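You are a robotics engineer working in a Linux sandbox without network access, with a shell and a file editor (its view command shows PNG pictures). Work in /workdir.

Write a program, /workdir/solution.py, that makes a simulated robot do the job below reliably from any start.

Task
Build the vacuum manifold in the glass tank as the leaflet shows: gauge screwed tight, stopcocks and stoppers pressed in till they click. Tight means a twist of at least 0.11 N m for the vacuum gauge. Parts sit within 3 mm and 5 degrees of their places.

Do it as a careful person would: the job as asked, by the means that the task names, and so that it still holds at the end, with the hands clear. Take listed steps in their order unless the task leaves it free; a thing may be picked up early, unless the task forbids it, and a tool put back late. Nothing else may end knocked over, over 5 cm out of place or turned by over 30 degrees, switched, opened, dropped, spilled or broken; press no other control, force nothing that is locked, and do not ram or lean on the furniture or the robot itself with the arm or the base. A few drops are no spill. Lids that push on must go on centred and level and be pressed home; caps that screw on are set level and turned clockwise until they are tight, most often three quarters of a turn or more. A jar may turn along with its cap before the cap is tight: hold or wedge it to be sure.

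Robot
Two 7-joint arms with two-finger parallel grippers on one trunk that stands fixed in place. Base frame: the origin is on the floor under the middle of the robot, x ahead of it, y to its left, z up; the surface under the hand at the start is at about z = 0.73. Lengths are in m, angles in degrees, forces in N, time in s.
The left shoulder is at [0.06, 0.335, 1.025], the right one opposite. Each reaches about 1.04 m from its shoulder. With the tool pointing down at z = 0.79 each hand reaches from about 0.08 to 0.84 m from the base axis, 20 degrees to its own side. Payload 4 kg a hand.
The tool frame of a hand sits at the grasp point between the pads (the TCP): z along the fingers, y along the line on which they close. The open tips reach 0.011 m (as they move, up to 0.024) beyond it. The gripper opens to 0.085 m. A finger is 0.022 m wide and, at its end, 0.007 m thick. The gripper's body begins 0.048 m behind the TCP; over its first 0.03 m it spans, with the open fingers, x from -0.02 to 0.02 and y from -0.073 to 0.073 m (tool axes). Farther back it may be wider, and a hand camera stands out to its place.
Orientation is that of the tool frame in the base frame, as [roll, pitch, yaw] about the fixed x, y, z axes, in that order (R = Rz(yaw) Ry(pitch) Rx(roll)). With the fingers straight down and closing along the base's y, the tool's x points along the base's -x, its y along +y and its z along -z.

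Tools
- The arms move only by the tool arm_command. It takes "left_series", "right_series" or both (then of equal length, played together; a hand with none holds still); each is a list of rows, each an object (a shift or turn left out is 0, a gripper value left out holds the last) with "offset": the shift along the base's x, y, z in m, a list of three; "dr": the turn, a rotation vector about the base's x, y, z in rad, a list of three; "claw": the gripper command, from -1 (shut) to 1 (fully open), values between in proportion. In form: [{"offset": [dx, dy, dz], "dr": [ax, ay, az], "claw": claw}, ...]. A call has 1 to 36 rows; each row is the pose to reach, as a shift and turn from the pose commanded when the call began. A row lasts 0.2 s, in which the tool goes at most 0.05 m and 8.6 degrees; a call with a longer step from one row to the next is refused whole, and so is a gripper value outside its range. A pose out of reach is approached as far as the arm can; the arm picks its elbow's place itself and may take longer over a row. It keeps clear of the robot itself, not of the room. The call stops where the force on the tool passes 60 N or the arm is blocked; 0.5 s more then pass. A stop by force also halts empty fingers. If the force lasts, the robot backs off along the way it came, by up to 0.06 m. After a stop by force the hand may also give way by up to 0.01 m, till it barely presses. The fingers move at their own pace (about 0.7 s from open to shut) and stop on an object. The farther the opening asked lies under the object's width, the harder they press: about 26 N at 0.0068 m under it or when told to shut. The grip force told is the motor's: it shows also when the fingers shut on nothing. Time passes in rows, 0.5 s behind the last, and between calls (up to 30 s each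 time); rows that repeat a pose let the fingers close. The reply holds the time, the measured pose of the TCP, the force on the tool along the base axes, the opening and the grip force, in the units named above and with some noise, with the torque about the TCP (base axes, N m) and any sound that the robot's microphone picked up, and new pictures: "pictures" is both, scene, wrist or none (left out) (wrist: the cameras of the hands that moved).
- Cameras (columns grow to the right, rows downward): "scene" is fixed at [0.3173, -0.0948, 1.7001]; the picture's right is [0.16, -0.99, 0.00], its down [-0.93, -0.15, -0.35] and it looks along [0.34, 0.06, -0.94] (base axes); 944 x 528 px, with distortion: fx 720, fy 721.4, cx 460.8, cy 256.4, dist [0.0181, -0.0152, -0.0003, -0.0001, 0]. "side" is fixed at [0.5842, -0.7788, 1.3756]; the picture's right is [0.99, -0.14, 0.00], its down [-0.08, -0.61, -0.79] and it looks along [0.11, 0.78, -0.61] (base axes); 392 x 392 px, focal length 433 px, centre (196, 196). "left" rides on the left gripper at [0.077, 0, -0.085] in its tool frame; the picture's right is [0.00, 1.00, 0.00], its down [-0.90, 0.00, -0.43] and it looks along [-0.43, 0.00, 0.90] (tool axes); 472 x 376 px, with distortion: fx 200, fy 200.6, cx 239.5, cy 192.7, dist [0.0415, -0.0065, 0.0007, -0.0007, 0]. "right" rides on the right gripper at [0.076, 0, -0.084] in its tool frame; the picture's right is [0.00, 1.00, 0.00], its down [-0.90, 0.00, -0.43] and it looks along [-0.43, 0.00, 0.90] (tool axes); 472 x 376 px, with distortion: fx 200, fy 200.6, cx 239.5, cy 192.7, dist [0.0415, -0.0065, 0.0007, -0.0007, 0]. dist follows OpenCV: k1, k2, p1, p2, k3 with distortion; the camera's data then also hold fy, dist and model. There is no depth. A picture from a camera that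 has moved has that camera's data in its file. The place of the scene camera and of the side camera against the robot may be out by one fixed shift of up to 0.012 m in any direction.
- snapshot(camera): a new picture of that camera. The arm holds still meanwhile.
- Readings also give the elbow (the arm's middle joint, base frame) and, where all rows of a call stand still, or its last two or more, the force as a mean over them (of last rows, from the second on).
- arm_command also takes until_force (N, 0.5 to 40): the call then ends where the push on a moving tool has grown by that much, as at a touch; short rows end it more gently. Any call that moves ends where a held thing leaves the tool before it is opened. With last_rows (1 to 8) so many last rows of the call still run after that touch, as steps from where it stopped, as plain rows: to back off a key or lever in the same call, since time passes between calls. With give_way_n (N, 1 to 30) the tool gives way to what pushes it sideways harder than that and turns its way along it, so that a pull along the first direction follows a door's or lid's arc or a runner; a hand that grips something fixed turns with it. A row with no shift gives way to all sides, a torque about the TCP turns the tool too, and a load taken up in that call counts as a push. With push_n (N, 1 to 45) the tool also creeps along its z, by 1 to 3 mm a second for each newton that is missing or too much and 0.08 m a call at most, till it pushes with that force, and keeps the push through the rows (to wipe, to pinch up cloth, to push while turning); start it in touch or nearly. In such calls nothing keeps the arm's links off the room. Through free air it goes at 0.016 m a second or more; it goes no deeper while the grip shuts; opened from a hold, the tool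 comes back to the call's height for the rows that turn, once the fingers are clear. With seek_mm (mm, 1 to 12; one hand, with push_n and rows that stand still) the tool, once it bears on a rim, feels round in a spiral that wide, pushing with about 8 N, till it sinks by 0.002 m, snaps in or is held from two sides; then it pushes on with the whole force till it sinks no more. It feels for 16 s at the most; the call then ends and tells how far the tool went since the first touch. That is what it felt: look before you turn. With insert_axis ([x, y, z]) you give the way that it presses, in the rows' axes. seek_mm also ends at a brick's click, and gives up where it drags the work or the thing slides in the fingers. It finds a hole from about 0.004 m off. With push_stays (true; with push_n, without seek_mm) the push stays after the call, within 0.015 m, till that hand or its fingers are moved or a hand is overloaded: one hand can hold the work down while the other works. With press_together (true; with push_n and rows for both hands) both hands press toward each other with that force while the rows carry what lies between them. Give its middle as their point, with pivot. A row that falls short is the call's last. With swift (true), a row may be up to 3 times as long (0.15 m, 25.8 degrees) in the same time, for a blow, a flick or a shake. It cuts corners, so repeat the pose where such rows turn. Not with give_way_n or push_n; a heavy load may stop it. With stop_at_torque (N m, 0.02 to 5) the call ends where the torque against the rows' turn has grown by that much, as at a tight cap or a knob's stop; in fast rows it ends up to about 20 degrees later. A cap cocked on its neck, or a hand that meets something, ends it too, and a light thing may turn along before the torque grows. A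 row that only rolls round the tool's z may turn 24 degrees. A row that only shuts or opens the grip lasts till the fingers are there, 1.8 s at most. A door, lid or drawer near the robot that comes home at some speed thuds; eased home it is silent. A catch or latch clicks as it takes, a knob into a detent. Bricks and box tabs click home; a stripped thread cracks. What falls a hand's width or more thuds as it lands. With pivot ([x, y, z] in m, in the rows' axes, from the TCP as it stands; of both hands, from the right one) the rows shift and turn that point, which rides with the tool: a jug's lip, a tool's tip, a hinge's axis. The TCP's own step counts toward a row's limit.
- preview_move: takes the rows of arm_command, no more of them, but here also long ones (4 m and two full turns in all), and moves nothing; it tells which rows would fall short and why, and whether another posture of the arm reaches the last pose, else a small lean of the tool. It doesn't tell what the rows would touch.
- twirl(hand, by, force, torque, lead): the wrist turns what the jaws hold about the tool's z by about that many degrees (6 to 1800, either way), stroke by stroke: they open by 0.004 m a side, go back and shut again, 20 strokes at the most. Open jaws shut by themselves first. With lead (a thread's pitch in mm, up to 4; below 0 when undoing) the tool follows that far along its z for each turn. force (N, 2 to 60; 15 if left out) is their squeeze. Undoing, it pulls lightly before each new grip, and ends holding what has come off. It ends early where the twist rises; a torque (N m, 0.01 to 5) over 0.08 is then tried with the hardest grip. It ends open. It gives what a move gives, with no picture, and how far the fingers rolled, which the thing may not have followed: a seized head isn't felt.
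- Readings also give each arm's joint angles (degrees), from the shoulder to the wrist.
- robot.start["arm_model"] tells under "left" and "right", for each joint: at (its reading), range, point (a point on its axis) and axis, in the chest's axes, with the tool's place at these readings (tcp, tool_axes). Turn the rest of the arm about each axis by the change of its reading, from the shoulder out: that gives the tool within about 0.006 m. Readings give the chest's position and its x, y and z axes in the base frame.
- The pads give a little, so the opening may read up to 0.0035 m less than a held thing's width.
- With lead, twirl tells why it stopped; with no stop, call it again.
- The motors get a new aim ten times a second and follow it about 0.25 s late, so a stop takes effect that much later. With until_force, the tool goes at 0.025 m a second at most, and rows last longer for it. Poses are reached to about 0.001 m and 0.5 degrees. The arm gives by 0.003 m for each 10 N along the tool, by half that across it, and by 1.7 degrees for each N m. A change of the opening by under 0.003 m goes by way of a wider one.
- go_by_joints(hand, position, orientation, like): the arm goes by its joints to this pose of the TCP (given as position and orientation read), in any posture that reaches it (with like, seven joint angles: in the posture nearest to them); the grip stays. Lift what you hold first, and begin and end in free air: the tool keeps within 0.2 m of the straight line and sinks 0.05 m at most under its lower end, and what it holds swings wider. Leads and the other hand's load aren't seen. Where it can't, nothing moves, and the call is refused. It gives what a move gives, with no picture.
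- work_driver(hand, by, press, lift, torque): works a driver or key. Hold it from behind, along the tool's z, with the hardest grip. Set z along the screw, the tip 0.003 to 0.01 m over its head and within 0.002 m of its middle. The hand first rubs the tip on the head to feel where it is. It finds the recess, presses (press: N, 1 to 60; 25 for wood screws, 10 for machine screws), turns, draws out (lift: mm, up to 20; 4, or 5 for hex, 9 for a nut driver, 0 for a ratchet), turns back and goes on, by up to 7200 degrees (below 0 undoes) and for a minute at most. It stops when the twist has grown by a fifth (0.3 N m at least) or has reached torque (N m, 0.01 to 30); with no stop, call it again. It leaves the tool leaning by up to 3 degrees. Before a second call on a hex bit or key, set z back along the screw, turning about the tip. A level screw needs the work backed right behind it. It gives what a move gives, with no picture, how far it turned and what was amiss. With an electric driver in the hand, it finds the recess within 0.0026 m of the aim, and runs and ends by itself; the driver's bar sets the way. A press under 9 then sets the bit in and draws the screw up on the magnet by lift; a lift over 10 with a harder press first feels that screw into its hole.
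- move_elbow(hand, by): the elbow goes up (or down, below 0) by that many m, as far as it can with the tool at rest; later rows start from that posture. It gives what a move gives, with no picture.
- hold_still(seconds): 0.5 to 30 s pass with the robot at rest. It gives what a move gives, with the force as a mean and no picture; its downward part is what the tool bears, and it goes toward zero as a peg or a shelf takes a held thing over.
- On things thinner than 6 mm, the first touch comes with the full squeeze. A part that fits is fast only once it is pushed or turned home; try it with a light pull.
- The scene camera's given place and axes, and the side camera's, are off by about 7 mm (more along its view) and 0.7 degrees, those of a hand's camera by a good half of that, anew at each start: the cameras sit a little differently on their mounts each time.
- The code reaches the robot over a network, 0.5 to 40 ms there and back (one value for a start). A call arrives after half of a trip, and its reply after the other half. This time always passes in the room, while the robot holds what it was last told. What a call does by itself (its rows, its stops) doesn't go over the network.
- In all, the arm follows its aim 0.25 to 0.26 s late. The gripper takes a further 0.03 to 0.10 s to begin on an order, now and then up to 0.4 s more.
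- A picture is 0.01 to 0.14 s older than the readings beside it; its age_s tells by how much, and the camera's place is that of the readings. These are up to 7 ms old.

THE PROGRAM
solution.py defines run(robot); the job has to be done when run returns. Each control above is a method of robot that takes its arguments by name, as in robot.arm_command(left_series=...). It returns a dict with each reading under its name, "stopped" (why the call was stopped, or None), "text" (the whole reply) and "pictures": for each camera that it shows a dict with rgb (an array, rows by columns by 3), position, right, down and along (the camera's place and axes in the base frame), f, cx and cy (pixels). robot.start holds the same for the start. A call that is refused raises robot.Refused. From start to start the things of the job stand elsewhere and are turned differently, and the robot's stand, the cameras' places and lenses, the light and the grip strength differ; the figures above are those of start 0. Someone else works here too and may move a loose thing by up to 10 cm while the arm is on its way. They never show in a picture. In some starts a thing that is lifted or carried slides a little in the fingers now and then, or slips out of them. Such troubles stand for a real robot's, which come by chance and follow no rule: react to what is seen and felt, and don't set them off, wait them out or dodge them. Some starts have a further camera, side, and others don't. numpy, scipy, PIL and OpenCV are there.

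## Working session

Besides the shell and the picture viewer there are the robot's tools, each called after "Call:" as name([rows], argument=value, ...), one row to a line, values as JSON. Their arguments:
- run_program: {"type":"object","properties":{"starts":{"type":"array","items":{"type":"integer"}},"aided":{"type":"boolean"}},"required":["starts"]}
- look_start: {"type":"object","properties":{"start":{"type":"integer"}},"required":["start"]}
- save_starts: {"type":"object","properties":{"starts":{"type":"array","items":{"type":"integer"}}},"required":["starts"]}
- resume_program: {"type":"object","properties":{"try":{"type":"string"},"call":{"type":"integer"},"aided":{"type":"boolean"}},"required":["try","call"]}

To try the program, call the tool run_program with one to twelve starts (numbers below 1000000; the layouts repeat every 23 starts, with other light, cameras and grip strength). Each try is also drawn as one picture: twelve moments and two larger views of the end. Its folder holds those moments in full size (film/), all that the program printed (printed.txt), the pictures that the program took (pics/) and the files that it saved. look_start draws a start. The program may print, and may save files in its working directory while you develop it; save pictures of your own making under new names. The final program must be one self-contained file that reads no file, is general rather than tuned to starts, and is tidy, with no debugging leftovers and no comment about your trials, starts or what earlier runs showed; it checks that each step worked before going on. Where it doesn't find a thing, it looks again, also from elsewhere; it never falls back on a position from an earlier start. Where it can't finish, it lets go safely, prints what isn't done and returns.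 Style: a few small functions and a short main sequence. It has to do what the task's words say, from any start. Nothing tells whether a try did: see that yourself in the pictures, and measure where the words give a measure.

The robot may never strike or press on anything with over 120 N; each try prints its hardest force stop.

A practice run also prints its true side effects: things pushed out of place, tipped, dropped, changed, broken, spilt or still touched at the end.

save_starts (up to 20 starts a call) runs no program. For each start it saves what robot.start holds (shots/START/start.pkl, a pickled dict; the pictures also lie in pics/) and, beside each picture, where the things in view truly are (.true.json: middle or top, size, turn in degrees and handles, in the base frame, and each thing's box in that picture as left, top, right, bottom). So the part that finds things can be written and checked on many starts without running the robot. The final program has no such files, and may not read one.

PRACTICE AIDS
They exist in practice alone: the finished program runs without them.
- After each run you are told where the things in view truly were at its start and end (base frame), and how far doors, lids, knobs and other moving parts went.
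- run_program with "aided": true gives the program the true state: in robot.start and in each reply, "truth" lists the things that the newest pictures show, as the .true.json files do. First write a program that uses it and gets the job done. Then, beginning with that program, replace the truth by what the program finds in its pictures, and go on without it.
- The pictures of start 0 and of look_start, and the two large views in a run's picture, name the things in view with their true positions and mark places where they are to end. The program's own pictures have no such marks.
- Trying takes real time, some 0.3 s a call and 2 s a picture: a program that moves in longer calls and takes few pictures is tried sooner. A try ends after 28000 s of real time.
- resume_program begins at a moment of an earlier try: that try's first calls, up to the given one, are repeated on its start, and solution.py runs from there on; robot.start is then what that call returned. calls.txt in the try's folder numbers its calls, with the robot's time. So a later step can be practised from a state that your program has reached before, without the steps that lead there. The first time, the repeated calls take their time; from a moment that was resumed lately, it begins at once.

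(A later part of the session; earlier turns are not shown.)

```bash
cd /workdir; cat src/j_job.py dev/debug.py dev/m2.py dev/build.sh dev/res.sh dev/sum.sh dev/lg.sh
```

```text
# ---------------------------------------------------------------- the job

def leaflet_seats(tank):
    """The seats of all parts, in the leaflet's order."""
    rack = Seat('rack', tank, frame(Z * 12), 84)
    tubes = [Seat('tube', rack, frame((x, 0, 4)), 42, 9 * (abs(x) > 50)) for x in sorted(PORTS, key=abs, reverse=True)]
    gasket, cover = Seat('gasket', tank, frame(Z * 90), 6, 1.2), Seat('cover', tank, frame(Z * 96), 5)
    stopcocks = [Seat('stopcock', cover, frame((x, 0, 9)), 9) for x in PORTS]
    cartridges = [Seat(colour, cover, frame((x, 0, 32)), 10) for colour, x in zip(CARTRIDGES, PORTS)]
    stoppers = [Seat('stopper', below, frame(Z * 63), 7) for below in cartridges]
    return [rack, *tubes, gasket, cover, Seat('gauge', cover, frame(Z * 10), 8), *stopcocks, *cartridges, *stoppers]


def feasible(bench, thing, move):
    arm, start = move.arm, thing.pose @ move.grasp
    end, relief = shifted(move.seat.goal, Z * move.seat.drop) @ move.spin @ move.grasp, bench.relief(arm)
    bench.park(*[other for other in bench.arms if other is not arm])
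    return arm.manages(np.r_[arm.route(start, relief), arm.route(end, relief, start)])


def best_move(bench, things, seat, later=(), direct=True):
    """One of the things and the first move that takes it toward the seat, or to a rest if direct is false."""
    planners = [Planner(bench, thing, later) for thing in things]
    for detours in (0, 1, 2)[not direct:1 + 2 * things[0].shape.small]:
        options = [(planner.thing, move) for planner in planners
                   for move in itertools.islice(planner.moves(seat, detours, direct), 5)]
        for thing, move in sorted(options, key=lambda option: option[1].cost):
            if (move.cost < 12 + 12 * detours or detours == 2 or not thing.shape.small) and feasible(bench, thing, move):
                log('MOVE', thing.kind, thing.middle, round(tilt(thing.pose)), move.arm.hand, round(move.cost, 1), 'lean', round(180 - tilt(move.grasp)),
                    'open', move.opening, move.release, 'to', 'seat' if move.seat is seat else (move.seat.base and move.seat.base.kind, move.seat.goal[:3, 3], round(tilt(move.seat.goal))))
                return thing, move
    return things[0], None


def verify(bench, seats, views):
    """See that the parts are in these seats, and return them as seen. One that is not there is loose again."""
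    def amiss(seat):
        return not (seen[seat].score > 0.35 and norm(gap(seat.goal, seen[seat].pose)[0]) < 3)

    seen = {seat: bench.refit(seat.thing, views) for seat in seats}
    for seat in seats:
        if amiss(seat) or not seen[seat].exact:
            shape = seat.thing.shape
            points = shape.skin[shape.colours == 'red'][::2] * [1, 1.1, 1] if seat.kind == 'stopcock' else shape.edges[::6, 0] + Z
            views = bench.look_over(apply(seat.goal, points), 1.5, 170, views=views)
            seen[seat] = bench.refit(seat.thing, views)
        log('   placed', seat.kind, round(seen[seat].score, 2), seen[seat].exact, *gap(seat.goal, seen[seat].pose), tdiff(seen[seat]))
    lost = [seat for seat in seats if amiss(seat) and seen[seat].score < 0.45]
    parts = [seat.thing for seat in lost]
    for seat in lost:
        seat.thing.base = seat.thing = None
    if lost:
        raise Trouble(f'the {lost[0].kind} is not in its seat', *parts)
    return list(seen.values())


def make_sure(bench, move, clicks):
    """See that the part just fitted sits right and that nothing has popped out; else press or turn it again."""
    for _ in range(5):
        seen, = verify(bench, [move.seat], [move.arm.view()])
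        askew = seen.kind == 'stopcock' and seen.exact and norm(gap(seen.pose, move.seat.goal)[1]) > 3
        if not askew and move.arm.clicks >= clicks:
            return
        move.seat.thing.pose = seen.pose
        reseat(bench, move, clicks)


def carry(bench, thing, move):
    """Take the thing to the move's seat; if it will not go in, put it back."""
    arm, seat = move.arm, move.seat
    take(bench, thing, move)
    origin, clicks = Seat(thing.kind, None, thing.pose, sunk(thing, bench.things), final=False), arm.clicks
    arm.rise(origin.depth + 20)
    for _ in range(4):
        try:
            place(bench, move)
            break
        except Trouble as trouble:
            log('TROUBLE', trouble)
            if not arm.load:
                raise
            bench.look_for(trouble.doubted)
    else:
        place(bench, move._replace(seat=origin, spin=frame(), release=move.opening))
        raise Trouble(f'the {thing.kind} did not go in', thing)
    bench.confirmed.clear()
    if seat.final and seat.kind != 'tube':
        make_sure(bench, move, clicks + (seat.kind in CLICKS))
    elif not seat.final and (tilt(seat.goal) > 1 or not bench.refit(thing, [arm.view()]).score > 0.5):
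        bench.inspect(thing)


def set_aside(bench, thing, seats):
    """Move a small part to where it is in nobody's way and can be fetched in its turn."""
    seat = next(seat for seat in seats if seat.kind == thing.kind and not seat.thing)
    later = [Thing(s.kind, s.goal) for s in seats[:seats.index(seat)] if not s.thing]
    _, move = best_move(bench, [thing], seat, later, False) if thing in bench.things else (thing, None)
    if not move:
        raise Trouble(f'there is no way to move the {thing.kind} aside', thing)
    carry(bench, thing, move)


def hemmed_in(bench, thing, seats):
    """Whether the part will be much harder to grip in its turn, with the manifold half built, than it is now."""
    last = max(i for i, seat in enumerate(seats) if seat.kind == thing.kind)
    earlier = [Thing(seat.kind, seat.goal) for seat in seats[:last]]
    gone = {t.kind for t in earlier} - {thing.kind}
    planner = Planner(bench, thing)
    then = Relief([t for t in planner.others if t.kind not in gone] + earlier, bench.wall)
    now, later = (np.min(planner.own + planner.table(thing.pose, relief)) for relief in (planner.now, then))
    return later > max(5.5, now + 2)


def overhanging(bench, thing):
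    """The small parts that reach over a large one."""
    inner = apply(thing.pose, thing.shape.skin - thing.shape.normals * 1.5)
    return [other for other in bench.loose() if other is not thing and other.shape.small and not thing.shape.small
            and norm(other.middle - thing.middle) < 130 and Relief([other], 0).depth(inner, 0) > 0]


def neighbours(bench, thing):
    """The small parts round a thing, the nearest first."""
    away = {other: KDTree(thing.skin).query(other.middle)[0] for other in bench.loose()
            if other is not thing and other.shape.small and other.kind != 'tube'}
    return sorted((other for other in away if away[other] < 70), key=away.get)


def advance(bench, seat, seats):
    """Make one move toward filling the seat."""
    things = [thing for thing in bench.loose() if thing.kind == seat.kind]
    if not things:
        raise Trouble(f'no {seat.kind} was found')
    obstacles = overhanging(bench, things[0])
    thing, move = (things[0], None) if obstacles else best_move(bench, things, seat)
    if move:
        return carry(bench, thing, move)
    for other in obstacles or neighbours(bench, thing):
        return set_aside(bench, other, seats)
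    raise Trouble(f'there is no way to take the {seat.kind} to its place', thing)


def fill(bench, seat, seats):
    for _ in range(8):
        if not seat.thing:
            advance(bench, seat, seats)
    if not seat.thing:
        raise Trouble(f'the {seat.kind} did not reach its place')
    if seat.kind == 'gauge' and not seat.done:
        screw_in(bench, seat.thing)
    seat.done = True


def persist(bench, step, *arguments, tries=6):
    """Try a step till it works, looking after each trouble for what may have moved."""
    trouble = None
    for _ in range(tries):
        try:
            if trouble:
                bench.look_for(trouble.doubted)
            return step(bench, *arguments)
        except Trouble as error:
            trouble = error
            log('TROUBLE', trouble)
            free_hands(bench)
    raise trouble


def free_hands(bench):
    """Set down gently whatever a hand still holds."""
    for arm in bench.arms:
        if arm.load:
            with contextlib.suppress(Trouble):
                bench.travel(arm, shifted(arm.pose, next(Planner(bench, arm.load).free_spots(1), arm.load.middle) - arm.load.middle + Z * 120))
                arm.follow([shifted(arm.pose, -Z * 125)], 4, until_force=3)
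                let_go(arm, min(arm.opening + 15, 85), 60)


def clear_the_way(bench, seats):
    """Set aside the small parts that the growing manifold would hem in."""
    for thing in bench.loose():
        if thing.shape.small and thing.kind != 'tube' and hemmed_in(bench, thing, seats):
            with contextlib.suppress(Trouble):
                persist(bench, set_aside, thing, seats, tries=3)


def assemble(bench, seats):
    """Fill the seats in their order, and then look over the finished manifold."""
    for seat in seats:
        if not (seat.thing and seat.done):
            persist(bench, fill, seat, seats)
    tops = [seat for seat in seats if seat.kind == 'stopper']
    verify(bench, tops, bench.look_over(np.concatenate([seat.thing.skin[::9] + Z for seat in tops]), 1, 200))


def run(robot):
    bench, seats = Bench(robot), []
    try:
        persist(bench, Bench.survey, tries=2)
        if not bench.the('tank'):
            raise Trouble('the tank was not found')
        seats = leaflet_seats(bench.the('tank'))
        clear_the_way(bench, seats)
        persist(bench, assemble, seats, tries=2)
    except (Trouble, robot.Refused) as trouble:
        free_hands(bench)
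        print(f'Not finished: {trouble}. Not done:', ', '.join(s.kind for s in seats if not (s.thing and s.done)) or 'all')
    for arm in bench.arms:
        bench.park(arm)

# ---- development only
import pickle, time, builtins, traceback, io
np.set_printoptions(precision=1, suppress=True, linewidth=200)
_log = open('log.txt', 'w'); _shots = []; _calls = [0]; _t0 = time.time(); _now = [0]; _truth = []; _arms = []
def log(*a): builtins.print(f'[{_calls[0]} {_now[0]:.0f}]', *a, file=_log, flush=True)
_NAME = {'manifold tank': 'tank', 'collecting rack': 'rack', 'tank gasket': 'gasket', 'manifold cover': 'cover', 'collecting tube': 'tube', 'vacuum gauge': 'gauge', 'stopcock': 'stopcock', 'cartridge stopper': 'stopper'}
def tdiff(thing):
    """truth minus estimate"""
    same = [t for t in _truth if _NAME.get(t['name'], t['name'].split()[0]) == thing.kind]
    mid = apply(thing.pose, thing.shape.middle - Y * 2.7 * (thing.kind == 'stopcock'))
    if not same: return ''
    t = min(same, key=lambda t: norm(np.array(t['centre']) * 1000 - mid)); d = np.array(t['centre']) * 1000 - mid
    per = {'stopcock': 360, 'tank': 360}.get(thing.kind, 0 if thing.shape.small else 180)
    if norm(d) > 30: return 'T?'
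    return f"T{d} tilt {t['tilt']}" + (f" dyaw {(t['yaw'] - bearing(thing.pose[:3, 0]) + per / 2) % per - per / 2:.1f}" if per else '')
class Spy:
    def __init__(s, robot): s.r = robot; s.start = robot.start; s.Refused = robot.Refused; s.last = dict(robot.start)
    def __getattr__(s, name):
        if name.startswith('__'): raise AttributeError(name)
        def call(**kw):
            try: r = getattr(s.r, name)(**kw)
            except s.Refused as e: log('REFUSED', name, e); raise
            s.last.update(r); _calls[0] += 1; _now[0] = r.get('time_s', _now[0])
            ex = [l for l in r['text'].split('\n') if l and not any(l.startswith(k) for k in ('left_', 'right_', 'time_s', 'chest', 'left joints', 'right joints'))]
            if name == 'snapshot':
                h = kw['camera']; p = dict(r['pictures'][h]); p['rgb'] = cv2.imencode('.png', p['rgb'])[1]; _truth[:] = r.get('truth') or []
                _shots.append(dict(p, held=[(a.load.kind, a.hold) for a in _arms if a.hand == h and a.load][-1:], cam=h, call=_calls[0], state={k: v for k, v in s.last.items() if k not in ('pictures', 'text', 'arm_model')})); log('  snap', len(_shots) - 1, h)
            elif name == 'preview_move':
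                if 'every row is in reach' not in r['text']: log('  preview', ' '.join(ex)[:300])
            else:
                h = kw.get('hand') or ('left' if 'left_series' in kw else 'right' if 'right_series' in kw else s.__dict__.get('h', 'left')); rows = kw.get(h + '_series', []); s.h = h
                log('  ', h[0], name[:3], len(rows), *[f'{k}={v}' for k, v in kw.items() if 'series' not in k and k not in ('insert_axis', 'position', 'orientation', 'like', 'hand')], 'p', np.array(r[h + '_position']) * 1000, 'w', round(r[h + '_grip_width'] * 1000, 1),
                    'F', r[h + '_ft_force'], 'Mz', r[h + '_wrist_torque'][2], *(['q', np.int_(r[h + '_joint angles']), 'el', round(r[h + '_elbow'][2], 2)] if len(rows) > 8 else []), *[e[:60] if e.startswith('stopped in') and 'changed by' in e else e[:250] for e in ex])
            return r
        return call
_pic = Arm.picture
def _picture(a): _arms[:] = [a]; return _pic(a)
Arm.picture = _picture
def save(extra=None): pickle.dump((_shots, extra), open('shots.pkl', 'wb'))
class _P(pickle.Pickler):
    def persistent_id(s, o):
        if isinstance(o, type) and globals().get(o.__name__) is o and o.__module__ == Thing.__module__: return ('class', o.__name__)
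        if isinstance(o, Spy): return ('robot', 0)
        if o is LEAFLET: return ('class', 'LEAFLET')
        if isinstance(o, Shape): return ('shape', next(k for k in SHAPES if SHAPES[k] is o))
def dump(obj, name):
    import gzip
    with gzip.open(name, 'wb', 1) as f: _P(f).dump(obj)
def undump(name, robot):
    import gzip
    class U(pickle.Unpickler):
        def persistent_load(s, p): return globals()[p[1]] if p[0] == 'class' else robot if p[0] == 'robot' else SHAPES[p[1]]
    return U(gzip.open(name)).load()
def checkpoint(bench, seats):
    b = copy.copy(bench); b.wall = b.beside = None; b.arms = [copy.copy(a) for a in bench.arms]
    for a in b.arms:
        a.camera = copy.copy(a.camera); a.camera.rgb = a.camera.smooth = a.camera.classes = None
    dump((b, seats, _calls[0]), f'ck_{_calls[0]}.gz'); log('CHECKPOINT', _calls[0])
def restore(name, robot):
    b, seats, _calls[0] = undump(name, robot); b.wall, b.beside = surroundings(b.things[0]); return b, seats
RESUME = None
_fill, _run = fill, run
def fill(bench, seat, seats):
    if not seat.thing: checkpoint(bench, seats)
    _fill(bench, seat, seats)
def patch(b, seats):
    for a in b.arms: a.__dict__.setdefault('clicks', 0)
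    for t in b.things: t.__dict__.setdefault('exact', True)
    for s in seats: s.__dict__.setdefault('done', bool(s.thing))
def run(robot):
    spy = Spy(robot)
    try:
        if RESUME:
            b, seats = restore(RESUME, spy); patch(b, seats)
            if 'before' in globals(): before(b, seats)
            persist(b, assemble, seats, tries=2)
            for a in b.arms: b.park(a)
        else: _run(spy)
    except Exception: log(traceback.format_exc()); print('EXC', traceback.format_exc()[-200:])
    log('END'); print('real', round(time.time() - _t0)); save()
#!/bin/bash
cd /workdir; cat src/[a-y]_*.py dev/debug.py dev/$1.py > solution.py; python3 -m py_compile solution.py && wc -l solution.py
#!/bin/bash
# res.sh RUN CALL: build for resuming
d=/workdir/runs/$1; [ -d $d ] || d=$(ls -d /workdir/runs/$1* | head -1)
cd /workdir; bash dev/build.sh ${3:-m2}; sed -i "s#^RESUME = None#RESUME = '$d/ck_$2.gz'#" solution.py; grep "^RESUME" solution.py
#!/bin/bash
# sum.sh RUN [pattern]
d=/workdir/runs/$1; [ -d $d ] || d=$(ls -d /workdir/runs/$1* | head -1)
grep -E "${2:-TROUBLE|placed|left [-0-9]|Trace|MOVE|twist|heard: [^s]|Trouble|found|END}" $d/log.txt | sed 's/\[ */[/g; s/  */ /g; s/ q .*el [0-9.]*//; s/ tilt 0//' | cut -c1-${W:-130}
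#!/bin/bash
# lg.sh RUN FROMCALL TOCALL [drop pattern]
d=/workdir/runs/$1; [ -d $d ] || d=$(ls -d /workdir/runs/$1* | head -1)
awk -v a=$2 -v b=$3 '{n=substr($1,2)+0} n>=a && n<=b' $d/log.txt | grep -Ev "${4:-^$}" | sed 's/\[ */[/g; s/  */ /g; s/ q .*el [0-9.]*//; s/ tilt 0//' | cut -c1-${W:-150}
```

```bash
cd /workdir; W=170 bash dev/sum.sh 033_start3 'TROUBLE|placed|MOVE|hold stop|heard: [^s]|END' | tail -n +8 | cut -c1-170 | head -90
```

```text
[203 327] placed gasket 0.82 True [-0.1 0.4 0. ] [0. 0. 0.1] T[-0.3 0.3 -0.5] dyaw 0.1
[204 327] MOVE cover [717.5 -194.5 739. ] 0 left 10.2 lean 16 open 82 82 to seat
[208 331] TROUBLE the cover was not where it had been
[221 343] MOVE cover [649.5 -145. 739. ] 0 left 4.0 lean 8 open 82 82 to seat
[241 381] placed cover 0.88 True [-0. -1.6 0. ] [0. 0. -0.1] T[-0.3 0.3 0. ] dyaw 0.2
[244 385] MOVE gauge [815.9 -183.6 750. ] 0 right 3.2 lean 16 open 59.7 59.7 to seat
[272 420] placed gauge 0.88 True [-0.5 -0.9 0. ] [0. 0. 0.] T[0.2 0.9 3. ]
[318 526] MOVE stopcock [511.1 -89.5 746.5] 0 left 1.2 lean 0 open 36.5 36.5 to seat
[330 546] hold stopcock 0.22 slid 0.4 3.2 change [0.1 0. 0.1] [0. -0.1 0. ] was T[-2. 0.5 -0.2] tilt 2 dyaw -11.2 is T[-1.9 0.6 -0.1] tilt 2 dyaw -11.2
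[338 558] placed stopcock 0.62 True [-1. -0.4 0. ] [0. 0. -11.1] T[-0. 0.1 0.5] dyaw 0.4
[347 567] l arm 1 p [616. 124.9 873.9] w 36.6 F [0.2, 0.0, -0.2] Mz -0.01 heard: pop
[349 569] placed stopcock 0.67 True [-2.1 -0.5 0. ] [0. 0. -16.5] T[0.2 0.1 -0.5] dyaw 0.9
[358 579] l arm 3 push_n=3 give_way_n=1 p [616.1 124.9 875.3] w 14.6 F [0.4, 1.4, 2.4] Mz -0.01 heard: pop
[362 582] placed stopcock 0.64 True [-1.6 -0.2 0. ] [0. 0. -20.] T[0.7 -0.4 0.5] dyaw 0.4
[370 591] l arm 1 p [616.7 124.5 875.6] w 14.8 F [1.0, -1.0, -0.6] Mz 0.01 heard: pop
[374 595] placed stopcock 0.59 True [-1.5 0.6 0. ] [0. 0. -2.6] T[0.2 -0.4 0.5] dyaw -4.0
[376 604] MOVE stopcock [745. -122. 746.5] 0 right 14.0 lean 8 open 36.5 36.5 to (None, array([523.2, 1.9, 730. ]), 0)
[388 620] hold stopcock 0.5 change [0. 0. 0.] [-0. -0.1 0. ] was T? is T?
[390 625] hold stopcock 0.82 change [-0. 0. 0.] [0. -0.1 0. ] was T? is T?
[401 640] MOVE stopcock [523.4 1.7 746.5] 0 left 4.5 lean 0 open 36.5 36.5 to seat
[413 656] hold stopcock 0.76 change [0.1 0. 0. ] [-0. 0.1 0. ] was T? is T?
[423 668] placed stopcock 0.84 True [0.5 -0.4 0. ] [0. 0. -2.] T?
[424 668] MOVE stopcock [808.6 46.6 746.5] 0 left 18.9 lean 16 open 36.5 36.5 to (None, array([523.2, 1.9, 730. ]), 0)
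[428 680] TROUBLE the stopcock stands a little otherwise than planned for
[429 680] MOVE stopcock [809.2 46.7 746.5] 0 left 22.2 lean 16 open 36.5 36.5 to (None, array([523.2, 1.9, 730. ]), 0)
[442 701] hold stopcock 0.78 change [-0.3 0. -0.1] [-0. -0.2 0. ] was T? is T?
[444 705] hold stopcock 0.79 change [-0.1 -0. -0. ] [0. -0.1 -0. ] was T? is T?
[452 713] MOVE stopcock [522.9 2.2 746.5] 0 left 5.2 lean 8 open 36.5 36.5 to seat
[464 732] hold stopcock 0.62 change [0.1 -0. 0.1] [0. 0. 0.] was T? is T?
[474 746] placed stopcock 0.9 True [0.1 -0.3 0. ] [0. 0. -1.3] T?
[476 752] MOVE stopcock [855.3 17.7 746.5] 0 right 23.5 lean 35 open 36.5 36.5 to ('parts stand', array([843.4, -149.9, 736.7]), 0)
[489 771] hold stopcock 0.66 change [-0.1 -0. 0. ] [-0. 0.1 -0. ] was T[-0.9 0.2 0.4] tilt 3 dyaw 0.2 is T[-0.9 0.2 0.5] tilt 3 dyaw 0.2
[491 774] hold stopcock 0.67 change [-0.1 0. 0. ] [-0. 0.1 0. ] was T[-1.2 0.8 0.8] tilt 3 dyaw -0.2 is T[-1.1 0.8 0.9] tilt 3 dyaw -0.2
[501 785] MOVE stopcock [842.8 -149.8 753.2] 0 right 9.5 lean 35 open 36.5 25.5 to seat
[516 811] hold stopcock 0.43 slid 0.45 0.2 change [-0.2 -0. -0.1] [0. -0.1 0. ] was T[0.3 -0.6 0.1] tilt 1 dyaw 6.3 is T[0.2 -0.6 -0. ] tilt 1 dyaw 6.3
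[526 826] placed stopcock 0.75 True [0.1 -1. 0. ] [0. 0. -3.3] T[0.2 1.2 0.5] dyaw 1.9
[536 836] placed stopcock 0.57 True [1.2 -1.1 0. ] [0. 0. 2.1] T[-1. 0.4 0.5] dyaw 4.5
[538 841] MOVE orange [529.2 336.6 765. ] 0 left 0.0 lean 0 open 41.4 41.4 to seat
[562 873] placed orange 0.83 True [0.4 -0.4 0. ] [0. 0. 0.] T[-0.3 0.3 0. ]
[563 873] MOVE green [460.6 325.5 765. ] 0 left 0.6 lean 0 open 41.4 41.4 to seat
[590 907] placed green 0.7 True [0.6 -0.7 0. ] [0. 0. 0.] T[-0.1 -0.1 0. ]
[591 907] MOVE purple [594.9 389.6 765. ] 0 left 2.0 lean 8 open 41.4 41.4 to seat
[612 936] l arm 8 until_force=2.5 p [684. 40. 937.1] w 18.3 F [0.5, -1.0, 0.6] Mz 0.02 heard: pop stopped in row 6 (left hand): the force on the tool changed 
[616 940] placed purple 0.74 True [-0.1 -0.1 0. ] [0. 0. 0.] T[-0.1 0. 0. ]
[617 940] MOVE yellow [669.1 190.1 765. ] 0 left 3.7 lean 16 open 41.4 41.4 to seat
[639 969] placed yellow 0.85 True [0.1 -0.8 0. ] [0. 0. 0.] T[0.3 0.5 0. ]
[640 969] MOVE stopper [541.9 -140.4 739.5] 0 left 2.1 lean 0 open 39.8 39.8 to seat
[653 990] hold stopper 0.42 slid 0.67 1.7 TAKEN change [-1.4 0. 0.4] [-0. -5.1 -0. ] was T[-0.5 0.2 0.5] is T[-0. -0. 0.9] tilt 0
[660 999] placed stopper 0.76 True [0.5 0.3 0. ] [0. 0. 0.] T[-0.4 -0.2 0.5]
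[661 999] MOVE stopper [586.1 -156.8 739.5] 0 left 4.2 lean 8 open 39.8 39.8 to seat
[674 1015] hold stopper 0.58 change [-0.1 -0. -0. ] [-0. 0. -0.] was T? is T?
[681 1024] placed stopper 0.77 True [-0.5 0.3 0. ] [0. 0. 0.] T?
[682 1024] MOVE stopper [684.5 -81.4 739.5] 0 left 6.2 lean 8 open 39.8 39.8 to seat
[695 1040] hold stopper 0.61 change [0. 0. 0.] [0. -0.1 -0. ] was T? is T?
[712 1058] placed stopper 0.69 True [-0.2 0. 0. ] [0. 0. 0.] T?
[714 1062] MOVE stopper [723.4 -291.3 739.5] 0 right 11.8 lean 16 open 39.8 39.8 to seat
[726 1077] hold stopper 0.38 slid 0.7 1.7 TAKEN change [-1.5 -0. -0.5] [0. -5.2 0. ] was T? is T?
[735 1088] placed stopper 0.85 True [-0. 0.3 0. ] [0. 0. 0.] T?
[749 1103] placed stopper 0.77 True [0.7 0.2 0. ] [0. 0. 0.] T?
[759 1114] placed stopper 0.69 True [0.7 0.5 0. ] [0. 0. 0.] T[-0.7 -0.3 0.5]
[759 1114] placed stopper 0.6 True [-0.4 -0.3 0. ] [0. 0. 0.] T?
[759 1114] placed stopper 0.53 True [-0.2 -0.7 0. ] [0. 0. 0.] T?
[759 1114] placed stopper 0.76 True [0.4 -0.1 0. ] [0. 0. 0.] T?
[760 1118] END
```

```bash
cd /workdir; W=175 bash dev/lg.sh 033_start3 318 376 'preview|CHECK'
```

```text
[318 526] MOVE stopcock [511.1 -89.5 746.5] 0 left 1.2 lean 0 open 36.5 36.5 to seat
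[319 530] l arm 7 p [510.2 -89. 878.7] w 36.2 F [0.0, -1.6, 0.9] Mz 0.01
[320 530] snap 58 left
[320 530] seen * stopcock 0.9 was 0.74 [0.5 -0.4 0. ] -0.8 T[-0.5 0.5 -0.5] dyaw 1.4
[321 532] l arm 5 p [514.1 -90.5 799.4] w 36.2 F [0.1, 0.3, -0.4] Mz 0.02
[322 532] snap 59 left
[322 532] seen * stopcock 0.82 was 0.74 [-0.2 0.4 0. ] -1.6 T[-0.4 0.1 -0.5] dyaw 3.0
[323 533] l arm 3 p [510. -89.1 789.3] w 36.2 F [-0.5, -1.5, 0.4] Mz 0.0
[324 534] l arm 2 p [510.9 -89.9 789.4] w 36.2 F [0.6, -0.5, 0.4] Mz -0.02
[325 536] l arm 6 until_force=4 p [512.5 -90.9 770.4] w 36.2 F [1.1, 0.8, -0.5] Mz -0.02
[326 537] l arm 2 p [511.1 -89.6 770.4] w 36.2 F [0.0, -0.1, 0.4] Mz 0.01
[327 538] l arm 1 p [511.1 -89.6 770.4] w 14.8 F [0.7, -0.2, -0.4] Mz -0.03
[328 539] l arm 3 p [510.9 -88.8 790.8] w 14.8 F [0.2, -0.2, 0.1] Mz -0.01
[329 546] l arm 35 p [617.3 123.1 928.1] w 14.8 F [0.1, -0.3, -0.5] Mz -0.05
[330 546] snap 60 left
[330 546] hold stopcock 0.22 slid 0.4 3.2 change [0.1 0. 0.1] [0. -0.1 0. ] was T[-2. 0.5 -0.2] tilt 2 dyaw -11.2 is T[-1.9 0.6 -0.1] tilt 2 dyaw -11.2
[330 546] seen * cover 0.88 was 0.98 [0.1 0.8 0. ] -0.0 T[-0.1 -0.6 0. ] dyaw 0.3
[331 549] l arm 4 until_force=7 p [615.6 127.9 892.5] w 14.8 F [0.3, 0.1, -0.1] Mz 0.02
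[331 549] aim stopcock [617.4 125.4 835. ] 0
[332 550] l arm 2 until_force=7 p [619. 125.2 886.3] w 14.8 F [-0.6, -0.8, -0.8] Mz -0.01
[333 551] l arm 2 p [617.8 125.1 885.9] w 14.8 F [0.6, 0.4, -0.3] Mz 0.02
[334 553] l arm 7 until_force=2.5 p [618. 124.5 880. ] w 14.8 F [0.2, 0.0, 0.2] Mz 0.01
[334 553] dab 0 [0.8 -0. -4.4] [0.4 0.1 0. ]
[335 555] l arm 7 until_force=2.5 p [617.9 124.9 875.4] w 14.8 F [0.8, 0.2, -0.7] Mz 0.04 heard: snap stopped in row 7 (left hand): the force on the tool changed 
[335 555] left 0.0 off [0.4 -0.5] 1
[336 556] l arm 1 p [617.8 124.9 876.2] w 36.4 F [0.4, -0.7, -0.6] Mz 0.01
[337 558] l arm 5 p [618.7 123.8 921.4] w 36.4 F [0.0, -0.6, -0.1] Mz -0.01
[338 558] snap 61 left
[338 558] placed stopcock 0.62 True [-1. -0.4 0. ] [0. 0. -11.1] T[-0. 0.1 0.5] dyaw 0.4
[339 559] l arm 3 p [617. 126. 909.8] w 36.4 F [0.3, 0.0, 0.3] Mz 0.0
[340 559] snap 62 left
[340 559] seen * stopcock 0.78 was 0.74 [-0.2 -0. 0. ] 1.4 T[0.1 0.2 0.5] dyaw -1.0
[341 560] l arm 3 p [615.5 124.7 894.5] w 36.4 F [-0.2, -0.3, -0.1] Mz 0.03
[342 562] l arm 6 until_force=4 p [617.1 126. 876. ] w 36.4 F [-0.2, 0.4, -0.2] Mz 0.01
[343 563] l arm 2 p [615.6 125.6 876.2] w 36.4 F [-0.4, -0.4, 0.4] Mz -0.02
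[344 564] l arm 2 p [616.5 124.8 875.5] w 36.4 F [-0.2, -0.3, -0.3] Mz -0.01
[345 565] l arm 1 p [616.6 124.9 875.6] w 14.7 F [-0.1, -0.3, -0.7] Mz -0.01
[346 566] l arm 3 push_n=3 give_way_n=1 p [616.7 125.1 875.4] w 14.7 F [1.2, 0.4, 2.7] Mz -0.24
[347 567] l arm 1 p [616. 124.9 873.9] w 36.6 F [0.2, 0.0, -0.2] Mz -0.01 heard: pop
[348 569] l arm 5 p [616.1 124.4 918.6] w 36.6 F [-0.6, -0.7, 0.9] Mz -0.03
[349 569] snap 63 left
[349 569] placed stopcock 0.67 True [-2.1 -0.5 0. ] [0. 0. -16.5] T[0.2 0.1 -0.5] dyaw 0.9
[350 570] l arm 4 p [615.1 125.4 912.2] w 36.6 F [0.1, -0.7, 0.2] Mz 0.01
[351 570] snap 64 left
[351 570] seen * stopcock 0.9 was 0.74 [0.3 0. 0. ] 0.7 T[-0.2 0.1 -0.5] dyaw 0.1
[352 572] l arm 3 p [616.3 125.7 894. ] w 36.6 F [-0.2, -0.6, -0.1] Mz 0.01
[353 574] l arm 6 until_force=4 p [615.3 123.9 874.1] w 36.6 F [-0.2, -0.1, -0.6] Mz 0.02
[354 575] l arm 2 p [614.9 125. 876.3] w 36.6 F [-0.2, -0.3, 0.0] Mz 0.0
[355 576] l arm 2 p [616.5 125.1 875.3] w 36.6 F [-0.7, 0.0, -1.1] Mz -0.02
[356 576] l arm 2 p [616. 124.4 875.3] w 36.6 F [-0.1, -0.2, -0.7] Mz 0.0
[357 578] l arm 1 p [616.5 124.5 875.6] w 14.6 F [2.6, -0.5, 0.7] Mz 0.02 heard: snap
[358 579] l arm 3 push_n=3 give_way_n=1 p [616.1 124.9 875.3] w 14.6 F [0.4, 1.4, 2.4] Mz -0.01 heard: pop
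[359 580] l arm 4 until_force=2 p [616.5 125. 875.4] w 14.6 F [1.2, -0.1, 1.9] Mz -0.02 heard: snap stopped in row 3 (left hand): the force on the tool changed 
[360 581] l arm 1 p [616.4 125. 875.2] w 36.7 F [0.4, 0.0, -0.9] Mz 0.0
[361 582] l arm 5 p [616.4 124.6 920.5] w 36.7 F [-0.1, 0.7, 0.4] Mz 0.05
[362 582] snap 65 left
[362 582] placed stopcock 0.64 True [-1.6 -0.2 0. ] [0. 0. -20.] T[0.7 -0.4 0.5] dyaw 0.4
[363 584] l arm 4 p [615.3 125.5 910.3] w 36.7 F [-0.6, 0.2, 0.4] Mz -0.02
[364 584] snap 66 left
[364 584] seen * stopcock 0.88 was 0.74 [0.1 -0.1 0. ] 0.3 T[0.6 -0.3 0.5] dyaw 0.1
[365 585] l arm 3 p [616.5 124.8 894.5] w 36.7 F [0.8, 0.1, 0.0] Mz 0.0
[366 587] l arm 6 until_force=4 p [615.3 125.9 876.1] w 36.7 F [0.4, 0.1, 0.4] Mz -0.02
[367 588] l arm 2 p [616.2 126.7 874.7] w 36.7 F [0.7, -0.2, -0.2] Mz -0.03
[368 589] l arm 2 p [615.6 124.4 875.6] w 36.7 F [0.7, -0.2, 0.2] Mz 0.0
[369 590] l arm 2 p [616.8 124.5 875.6] w 36.7 F [0.9, 0.5, -0.2] Mz -0.01
[370 591] l arm 1 p [616.7 124.5 875.6] w 14.8 F [1.0, -1.0, -0.6] Mz 0.01 heard: pop
[371 592] l arm 4 push_n=3 give_way_n=1 p [616.9 125. 875.6] w 14.8 F [-0.3, 1.5, 3.3] Mz -0.02 heard: snap
[372 593] l arm 1 p [616.5 124.8 873.9] w 36.6 F [0.7, 0.7, 0.0] Mz 0.02
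[373 595] l arm 5 p [616. 124.3 919.2] w 36.6 F [0.3, -0.5, 0.2] Mz 0.0
[374 595] snap 67 left
[374 595] placed stopcock 0.59 True [-1.5 0.6 0. ] [0. 0. -2.6] T[0.2 -0.4 0.5] dyaw -4.0
[375 604] l arm 13 p [332. 460.8 1008.2] w 36.6 F [0.9, -0.3, 0.4] Mz 0.01
[376 604] MOVE stopcock [745. -122. 746.5] 0 right 14.0 lean 8 open 36.5 36.5 to (None, array([523.2, 1.9, 730. ]), 0)
```

```bash
cd /workdir; W=170 bash dev/sum.sh 033_start9 'TROUBLE|placed|MOVE|hold stop|heard: [^s]|END' | tail -n +10 | cut -c1-170 | head -90; cat dev/v.py; cat dev/lib.py
```

```text
[216 341] placed cover 0.99 True [-0.2 0.3 0. ] [0. 0. 0.] T[-0. 0.2 0. ] dyaw 0.4
[217 341] MOVE gauge [448. -58.9 750. ] 0 left 0.8 lean 0 open 59.7 59.7 to seat
[226 353] TROUBLE the gauge slipped out of the fingers
[226 353] TROUBLE the gauge slipped out of the fingers
[246 372] MOVE gauge [453.8 -46. 745.9] 61 right 5.1 lean 45 open 59.7 59.7 to seat
[250 381] TROUBLE the gauge stands a little otherwise than planned for
[253 386] MOVE gauge [452.1 -45.1 743.4] 55 right 4.6 lean 45 open 59.7 59.7 to seat
[275 414] placed gauge 1.0 True [-0.5 -0.4 0. ] [0. 0. 0.] T[-0.3 -0.2 3. ]
[320 525] MOVE stopcock [444.9 -258.4 746.5] 0 right 0.5 lean 0 open 36.5 36.5 to seat
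[333 541] hold stopcock 0.32 slid 0.51 2.0 change [-0.1 0. -0.1] [-0. -0. 0.] was T? is T?
[341 552] placed stopcock 0.77 True [0.2 -0.7 0. ] [0. 0. -0.6] T?
[342 552] MOVE stopcock [462. -157.2 746.5] 0 right 4.1 lean 0 open 36.5 36.5 to seat
[354 569] hold stopcock 0.69 change [-0.4 0. -0.2] [-0. -0.3 0. ] was T[-0.5 0.9 -0.1] tilt 1 dyaw 42.7 is T[-0.4 1.2 -0.3] tilt 1 dyaw 42.7
[369 588] placed stopcock 0.71 True [-0. 0.1 0. ] [0. 0. 44.7] T[0.5 -0.3 0.5] dyaw -1.2
[377 599] r arm 7 push_n=3 give_way_n=1 p [646.9 -10.9 882.3] w 14.1 F [0.4, 1.2, 3.1] Mz 0.01 heard: pop
[381 603] placed stopcock 0.84 True [0.1 0.9 0. ] [0. 0. 26.1] T[0.1 -0.3 0.5] dyaw -2.6
[390 613] placed stopcock 0.87 True [0. 0.3 0. ] [0. 0. 7.5] T[0.2 0.1 0.5] dyaw -3.0
[401 623] placed stopcock 0.94 True [-0.2 0.2 0. ] [0. 0. -0.3] T[0.5 0.7 0.5] dyaw -1.2
[404 629] MOVE stopcock [590.3 -124.5 746.5] 0 left 5.2 lean 0 open 36.5 25.5 to seat
[415 644] hold stopcock 0.93 change [0. 0. -0.] [0. 0.1 -0. ] was T[0.2 -0. 0.3] dyaw -0.5 is T[0.2 0. 0.3] tilt 0 dyaw -0.5
[424 657] placed stopcock 0.75 True [-0. 0. 0.] [0. 0. -7.5] T[0.3 -0.3 0.5] dyaw -0.9
[432 665] l arm 2 push_n=3 give_way_n=1 p [675.7 64.8 882.3] w 14.2 F [-0.4, 0.7, 1.6] Mz -0.01 heard: pop
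[436 668] placed stopcock 0.88 True [-0.1 -0.3 0. ] [0. 0. -1.8] T[0.3 -0.1 0.5] dyaw -2.5
[439 672] MOVE stopcock [627.3 -320. 746.5] 0 right 9.2 lean 16 open 36.5 36.5 to seat
[450 688] hold stopcock 0.57 change [-0.3 0. -0.1] [-0. -0.2 0. ] was T? is T?
[460 701] placed stopcock 0.88 True [-0.1 -0.1 0. ] [0. 0. 3.6] T?
[470 711] placed stopcock 0.86 True [-0. -0.4 0. ] [0. 0. -0.1] T?
[472 716] MOVE orange [865.2 323.5 765. ] 0 left 5.7 lean 25 open 30.4 41.4 to seat
[494 746] placed orange 0.81 True [-0. -0.1 0. ] [0. 0. 0.] T[0.5 0.3 0. ]
[495 746] MOVE green [758.6 199.1 765. ] 0 left 2.8 lean 8 open 41.4 41.4 to seat
[519 778] placed green 0.7 True [0.5 0.1 0. ] [0. 0. 0.] T[-0.7 0.6 0. ]
[520 778] MOVE purple [576.9 313.6 765. ] 0 left 1.6 lean 8 open 41.4 41.4 to seat
[542 809] placed purple 0.75 True [0.5 -0.3 0. ] [0. 0. 0.] T[0.1 -0.3 0. ]
[543 809] MOVE yellow [757.3 284.9 765. ] 0 left 2.6 lean 8 open 41.4 41.4 to seat
[560 834] l arm 7 until_force=2.5 p [688.3 98.6 937.2] w 19.6 F [0.6, 0.0, 0.8] Mz -0.02 heard: pop stopped in row 7 (left hand): the force on the tool changed 
[564 838] placed yellow 0.79 True [0.7 -0.1 0. ] [0. 0. 0.] T[0.1 -0.3 0. ]
[566 845] MOVE stopper [587. -218.6 739.5] 0 right 2.2 lean 0 open 39.8 39.8 to seat
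[570 849] TROUBLE the stopper was not where it had been
[583 860] MOVE stopper [509.9 -209.7 739.5] 0 right 2.2 lean 0 open 39.8 39.8 to seat
[594 885] hold stopper 0.39 slid 0.6 3.1 TAKEN change [-2.7 0. 0.4] [-0. -10.1 0. ] was T? is T?
[604 899] placed stopper 0.76 True [-0.2 0.3 0. ] [0. 0. 0.] T?
[626 921] placed stopper 0.67 True [-0.2 0.1 0. ] [0. 0. 0.] T?
[627 921] MOVE stopper [533.5 69.4 739.5] 0 right 4.3 lean 8 open 39.8 39.8 to seat
[637 935] hold stopper 0.68 change [0. 0. 0.1] [-0. -0.1 0. ] was T[-0.3 -0.1 -0.4] is T[-0.3 -0.1 -0.4] tilt 0
[645 945] placed stopper 0.69 True [0.2 0.2 0. ] [0. 0. 0.] T[-0.6 -0.1 0.5]
[646 945] MOVE stopper [844.1 -230.6 739.5] 0 right 8.9 lean 16 open 39.8 39.8 to seat
[656 958] hold stopper 0.72 change [-0.1 0. -0. ] [0. -0.1 0. ] was T? is T?
[666 970] placed stopper 0.69 True [-1.6 -1. 0. ] [0. 0. 0.] T?
[667 970] MOVE stopper [721.9 -287.7 739.5] 0 right 12.3 lean 8 open 39.8 39.8 to (None, array([512.8, -3.7, 730. ]), 0)
[679 988] hold stopper 0.33 slid 0.54 2.4 TAKEN change [-2.1 -0. 0.2] [-0. -10.1 0. ] was T? is T?
[681 996] hold stopper 0.57 change [-0. -0. 0.] [-0. -0.1 0. ] was T? is T?
[690 1008] MOVE stopper [513. -3.7 739.5] 0 left 4.8 lean 8 open 39.8 39.8 to seat
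[703 1029] hold stopper 0.34 slid 0.66 1.7 TAKEN change [-0.4 -0. -1.7] [-0. -0.1 -0. ] was T? is T?
[721 1047] placed stopper 0.64 True [0. -0.4 0. ] [0. 0. 0.] T?
[730 1054] placed stopper 0.66 True [-0.1 -0.4 0. ] [0. 0. 0.] T?
[730 1054] placed stopper 0.61 True [-0.5 -0.8 0. ] [0. 0. 0.] T[0. 0.8 0.5]
[730 1054] placed stopper 0.54 True [-0.3 -0.8 0. ] [0. 0. 0.] T?
[730 1054] placed stopper 0.7 True [0.4 -0.2 0. ] [0. 0. 0.] T?
[731 1058] END
from lib import *
run=sys.argv[1]; shots=shots_of(run)
s=float(os.environ.get('S',1.3)); ims=[]
for i in map(int,sys.argv[2:]):
    p=shots[i]; im=cv2.imdecode(p['rgb'],1)[...,::-1].copy(); h=p['cam']
    print(i,h,p['state'].get(h+'_position'),p['state'].get(h+'_orientation'))
    if 'BOX' in os.environ:
        x0,y0,x1,y1=map(int,os.environ['BOX'].split(',')); im=im[y0:y1,x0:x1]
    im=cv2.resize(im,None,fx=s,fy=s,interpolation=cv2.INTER_CUBIC); cv2.putText(im,str(i),(5,20),0,0.7,(0,0,255),2); ims.append(im)
grid(ims,int(os.environ.get('C',2)))
import pickle,glob,json,time,sys,os
import numpy as np,cv2
for f in sorted(glob.glob('/workdir/src/[a-y]_*.py')): exec(compile(open(f).read(),f,'exec'))
np.set_printoptions(precision=2,suppress=True,linewidth=200)
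NAME={'manifold tank':'tank','collecting rack':'rack','tank gasket':'gasket','manifold cover':'cover','collecting tube':'tube','vacuum gauge':'gauge','stopcock':'stopcock','cartridge stopper':'stopper'}
def truth(n):
    out={}
    for f in sorted(glob.glob(f'/workdir/shots/{n%23}/pics/*.true.json')):
        for t in json.load(open(f))['things']: out[(t['name'],tuple(t['centre']))]=t
    return list(out.values())
def tthing(t):
    k=NAME.get(t['name'],t['name'].split()[0]); R=turn(Z*t['yaw'])
    return Thing(k,frame(np.array(t['centre'])*1000-R@(SHAPES[k].middle-Y*2.7*(k=='stopcock')),R))
def load(run,tags=('survey',)):
    shots,log=pickle.load(open(f'/workdir/runs/{run}/shots.pkl','rb'))
    mk=lambda p,m:View(p['cam'],p,frame(np.array(p['state'][p['cam']+'_position'])*1000,Rotation.from_euler('xyz',p['state'][p['cam']+'_orientation'],degrees=True).as_matrix()),p['state'][p['cam']+'_grip_width']*1000,m)
    V=[mk(p,np.zeros(6)) for p in shots if p['tag']=='survey']
    mounts,cloud=calibrate(V)
    V=[mk(p,mounts[p['cam']]) for p in shots if p['tag']=='survey']
    return V,mounts,cloud,[(p,mk(p,mounts[p['cam']])) for p in shots if p['tag']!='survey' and p['cam'] in HANDS]
def draw(view,things,box=None,s=3,others=None,gamma=1):
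    im=view.rgb[...,::-1]
    x0,y0,x1,y1=box or (0,0,472,376)
    M=np.float32([[s,0,(0.5-x0)*s-0.5],[0,s,(0.5-y0)*s-0.5]])
    im=cv2.warpAffine(im,M,(int((x1-x0)*s),int((y1-y0)*s)),flags=cv2.INTER_CUBIC); im=(255*(im/255.)**gamma).astype(np.uint8)
    for t in things:
        P=apply(t.pose,t.shape.outline(local(t.pose,view.eye))[0]); P=P[~hidden(view.eye,P,others or things)]
        for u in view.pixels(P)@M[:,:2].T+M[:,2]:
            if abs(u).max()<5000: cv2.circle(im,(int(round(u[0])),int(round(u[1]))),1 if s>2.5 else 0,(0,0,255),-1)
    return im
def crop(view,thing,size=300,pad=1.15,things=None,gamma=1,show=True):
    c=view.pixels(thing.middle); r=max(8,pad*thing.shape.radius*200/local(view.pose,thing.middle)[2])
    return cv2.resize(draw(view,[thing] if show else [],(c[0]-r,c[1]-r,c[0]+r,c[1]+r),size/2/r,things,gamma),(size,size))
def best_views(V,t,n):
    ok=[v for v in V if v.sees(v.pixels(apply(t.pose,t.shape.skin[::7]))).mean()>0.9]
    return sorted(ok,key=lambda v:norm(v.eye-t.middle))[:n]
def grid(ims,cols,out='/workdir/pics/a.png'):
    ims=list(ims)
    while len(ims)%cols: ims.append(ims[0]*0)
    cv2.imwrite(out,np.vstack([np.hstack(ims[i:i+cols]) for i in range(0,len(ims),cols)]))
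CAM=frame((77, 0, -85), np.array([[0, 1, 0], [-0.9026, 0, -0.4306], [-0.4306, 0, 0.9026]]).T)
def pics_of(run):
    shots,extra=pickle.load(open(f'/workdir/runs/{run}/shots.pkl','rb')); out=[]
    for p in shots:
        h=p['cam']; p['rgb']=cv2.imdecode(p['rgb'],1); st=p['state']
        if h+'_position' in st: out.append((h,p,frame(np.array(st[h+'_position'])*1000,Rotation.from_euler('xyz',st[h+'_orientation'],degrees=True).as_matrix()),st[h+'_grip_width']*1000))
        else: out.append((h,p,frame(np.array(p['position'])*1000,np.column_stack([p[k] for k in('right','down','along')]))@inv(CAM),85))
    return out,extra
def load2(run,n=None):
    P,extra=pics_of(run)
    V=[View(*p,CAM,np.zeros(6)) for p in P[:12]]; cloud=calibrate(V); mounts={v.hand:v.mount for v in V}
    V=[View(*p,CAM,mounts[p[0]]) for p in P[:n]]
    tone={h:usual_table_tone([v for v in V[:12] if v.hand==h]) for h in HANDS}
    for v in V: classify(v,tone[v.hand])
    return V,find_leaflet(V[:12],cloud)

_d=open('/workdir/dev/debug.py').read()
exec(_d[_d.index('class _P'):]); _calls=[0]
def log(*a): pass
def tdiff(t): return ''
def shots_of(run): return pickle.load(open(glob.glob(f'/workdir/runs/{run}*/shots.pkl')[0],'rb'))[0]
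def view_of(p,b):
    p=dict(p); p['rgb']=cv2.imdecode(p['rgb'],1); h=p['cam']; s=p['state']; arm=b.arms[h=='right']
    tool=frame(np.array(s[h+'_position'])*1000,Rotation.from_euler('xyz',s[h+'_orientation'],degrees=True).as_matrix())
    v=View(h,p,tool,s[h+'_grip_width']*1000,getattr(arm,'socket',CAM),arm.camera.mount); classify(v,arm.tone); return v
def rdir(run): return sorted(glob.glob(f'/workdir/runs/{run}*'),key=len)[0]
def shots_of(run): return pickle.load(open(rdir(run)+'/shots.pkl','rb'))[0]
def bench_at(run,call):
    class R: start=None
    return restore(f'{rdir(run)}/ck_{call}.gz',R)
def first_bench(run): return bench_at(run,sorted(int(f.split('ck_')[1][:-3]) for f in glob.glob(rdir(run)+'/ck_*'))[0])[0]
def true_of(p,thing):
    same=[t for t in p['state'].get('truth',[]) if NAME.get(t['name'],t['name'].split()[0])==thing.kind]
    mid=apply(thing.pose,thing.shape.middle-Y*2.7*(thing.kind=='stopcock'))
    t=min(same,key=lambda t:norm(np.array(t['centre'])*1000-mid),default=None)
    return (np.array(t['centre'])*1000-mid,t) if t and norm(np.array(t['centre'])*1000-mid)<30 else (None,None)
def recal(run,n=21):
    """bench of an old run with the mounts worked out anew"""
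    S=shots_of(run); b=first_bench(run); old=[a.camera.mount for a in b.arms]
    for a in b.arms: a.camera.mount=np.zeros(6); a.socket=CAM
    V=[view_of(p,b) for p in S[:n]]; calibrate(V[:12]); first={v.hand:v.mount for v in V[:12]}
    for v in V: v.remount(first[v.hand])
    for _ in range(2): refine(V,[t for t in b.loose() if t.score>0.5])
    for a in b.arms: a.camera=[v for v in V if v.hand==a.hand][0]
    return b,S,V,first
```

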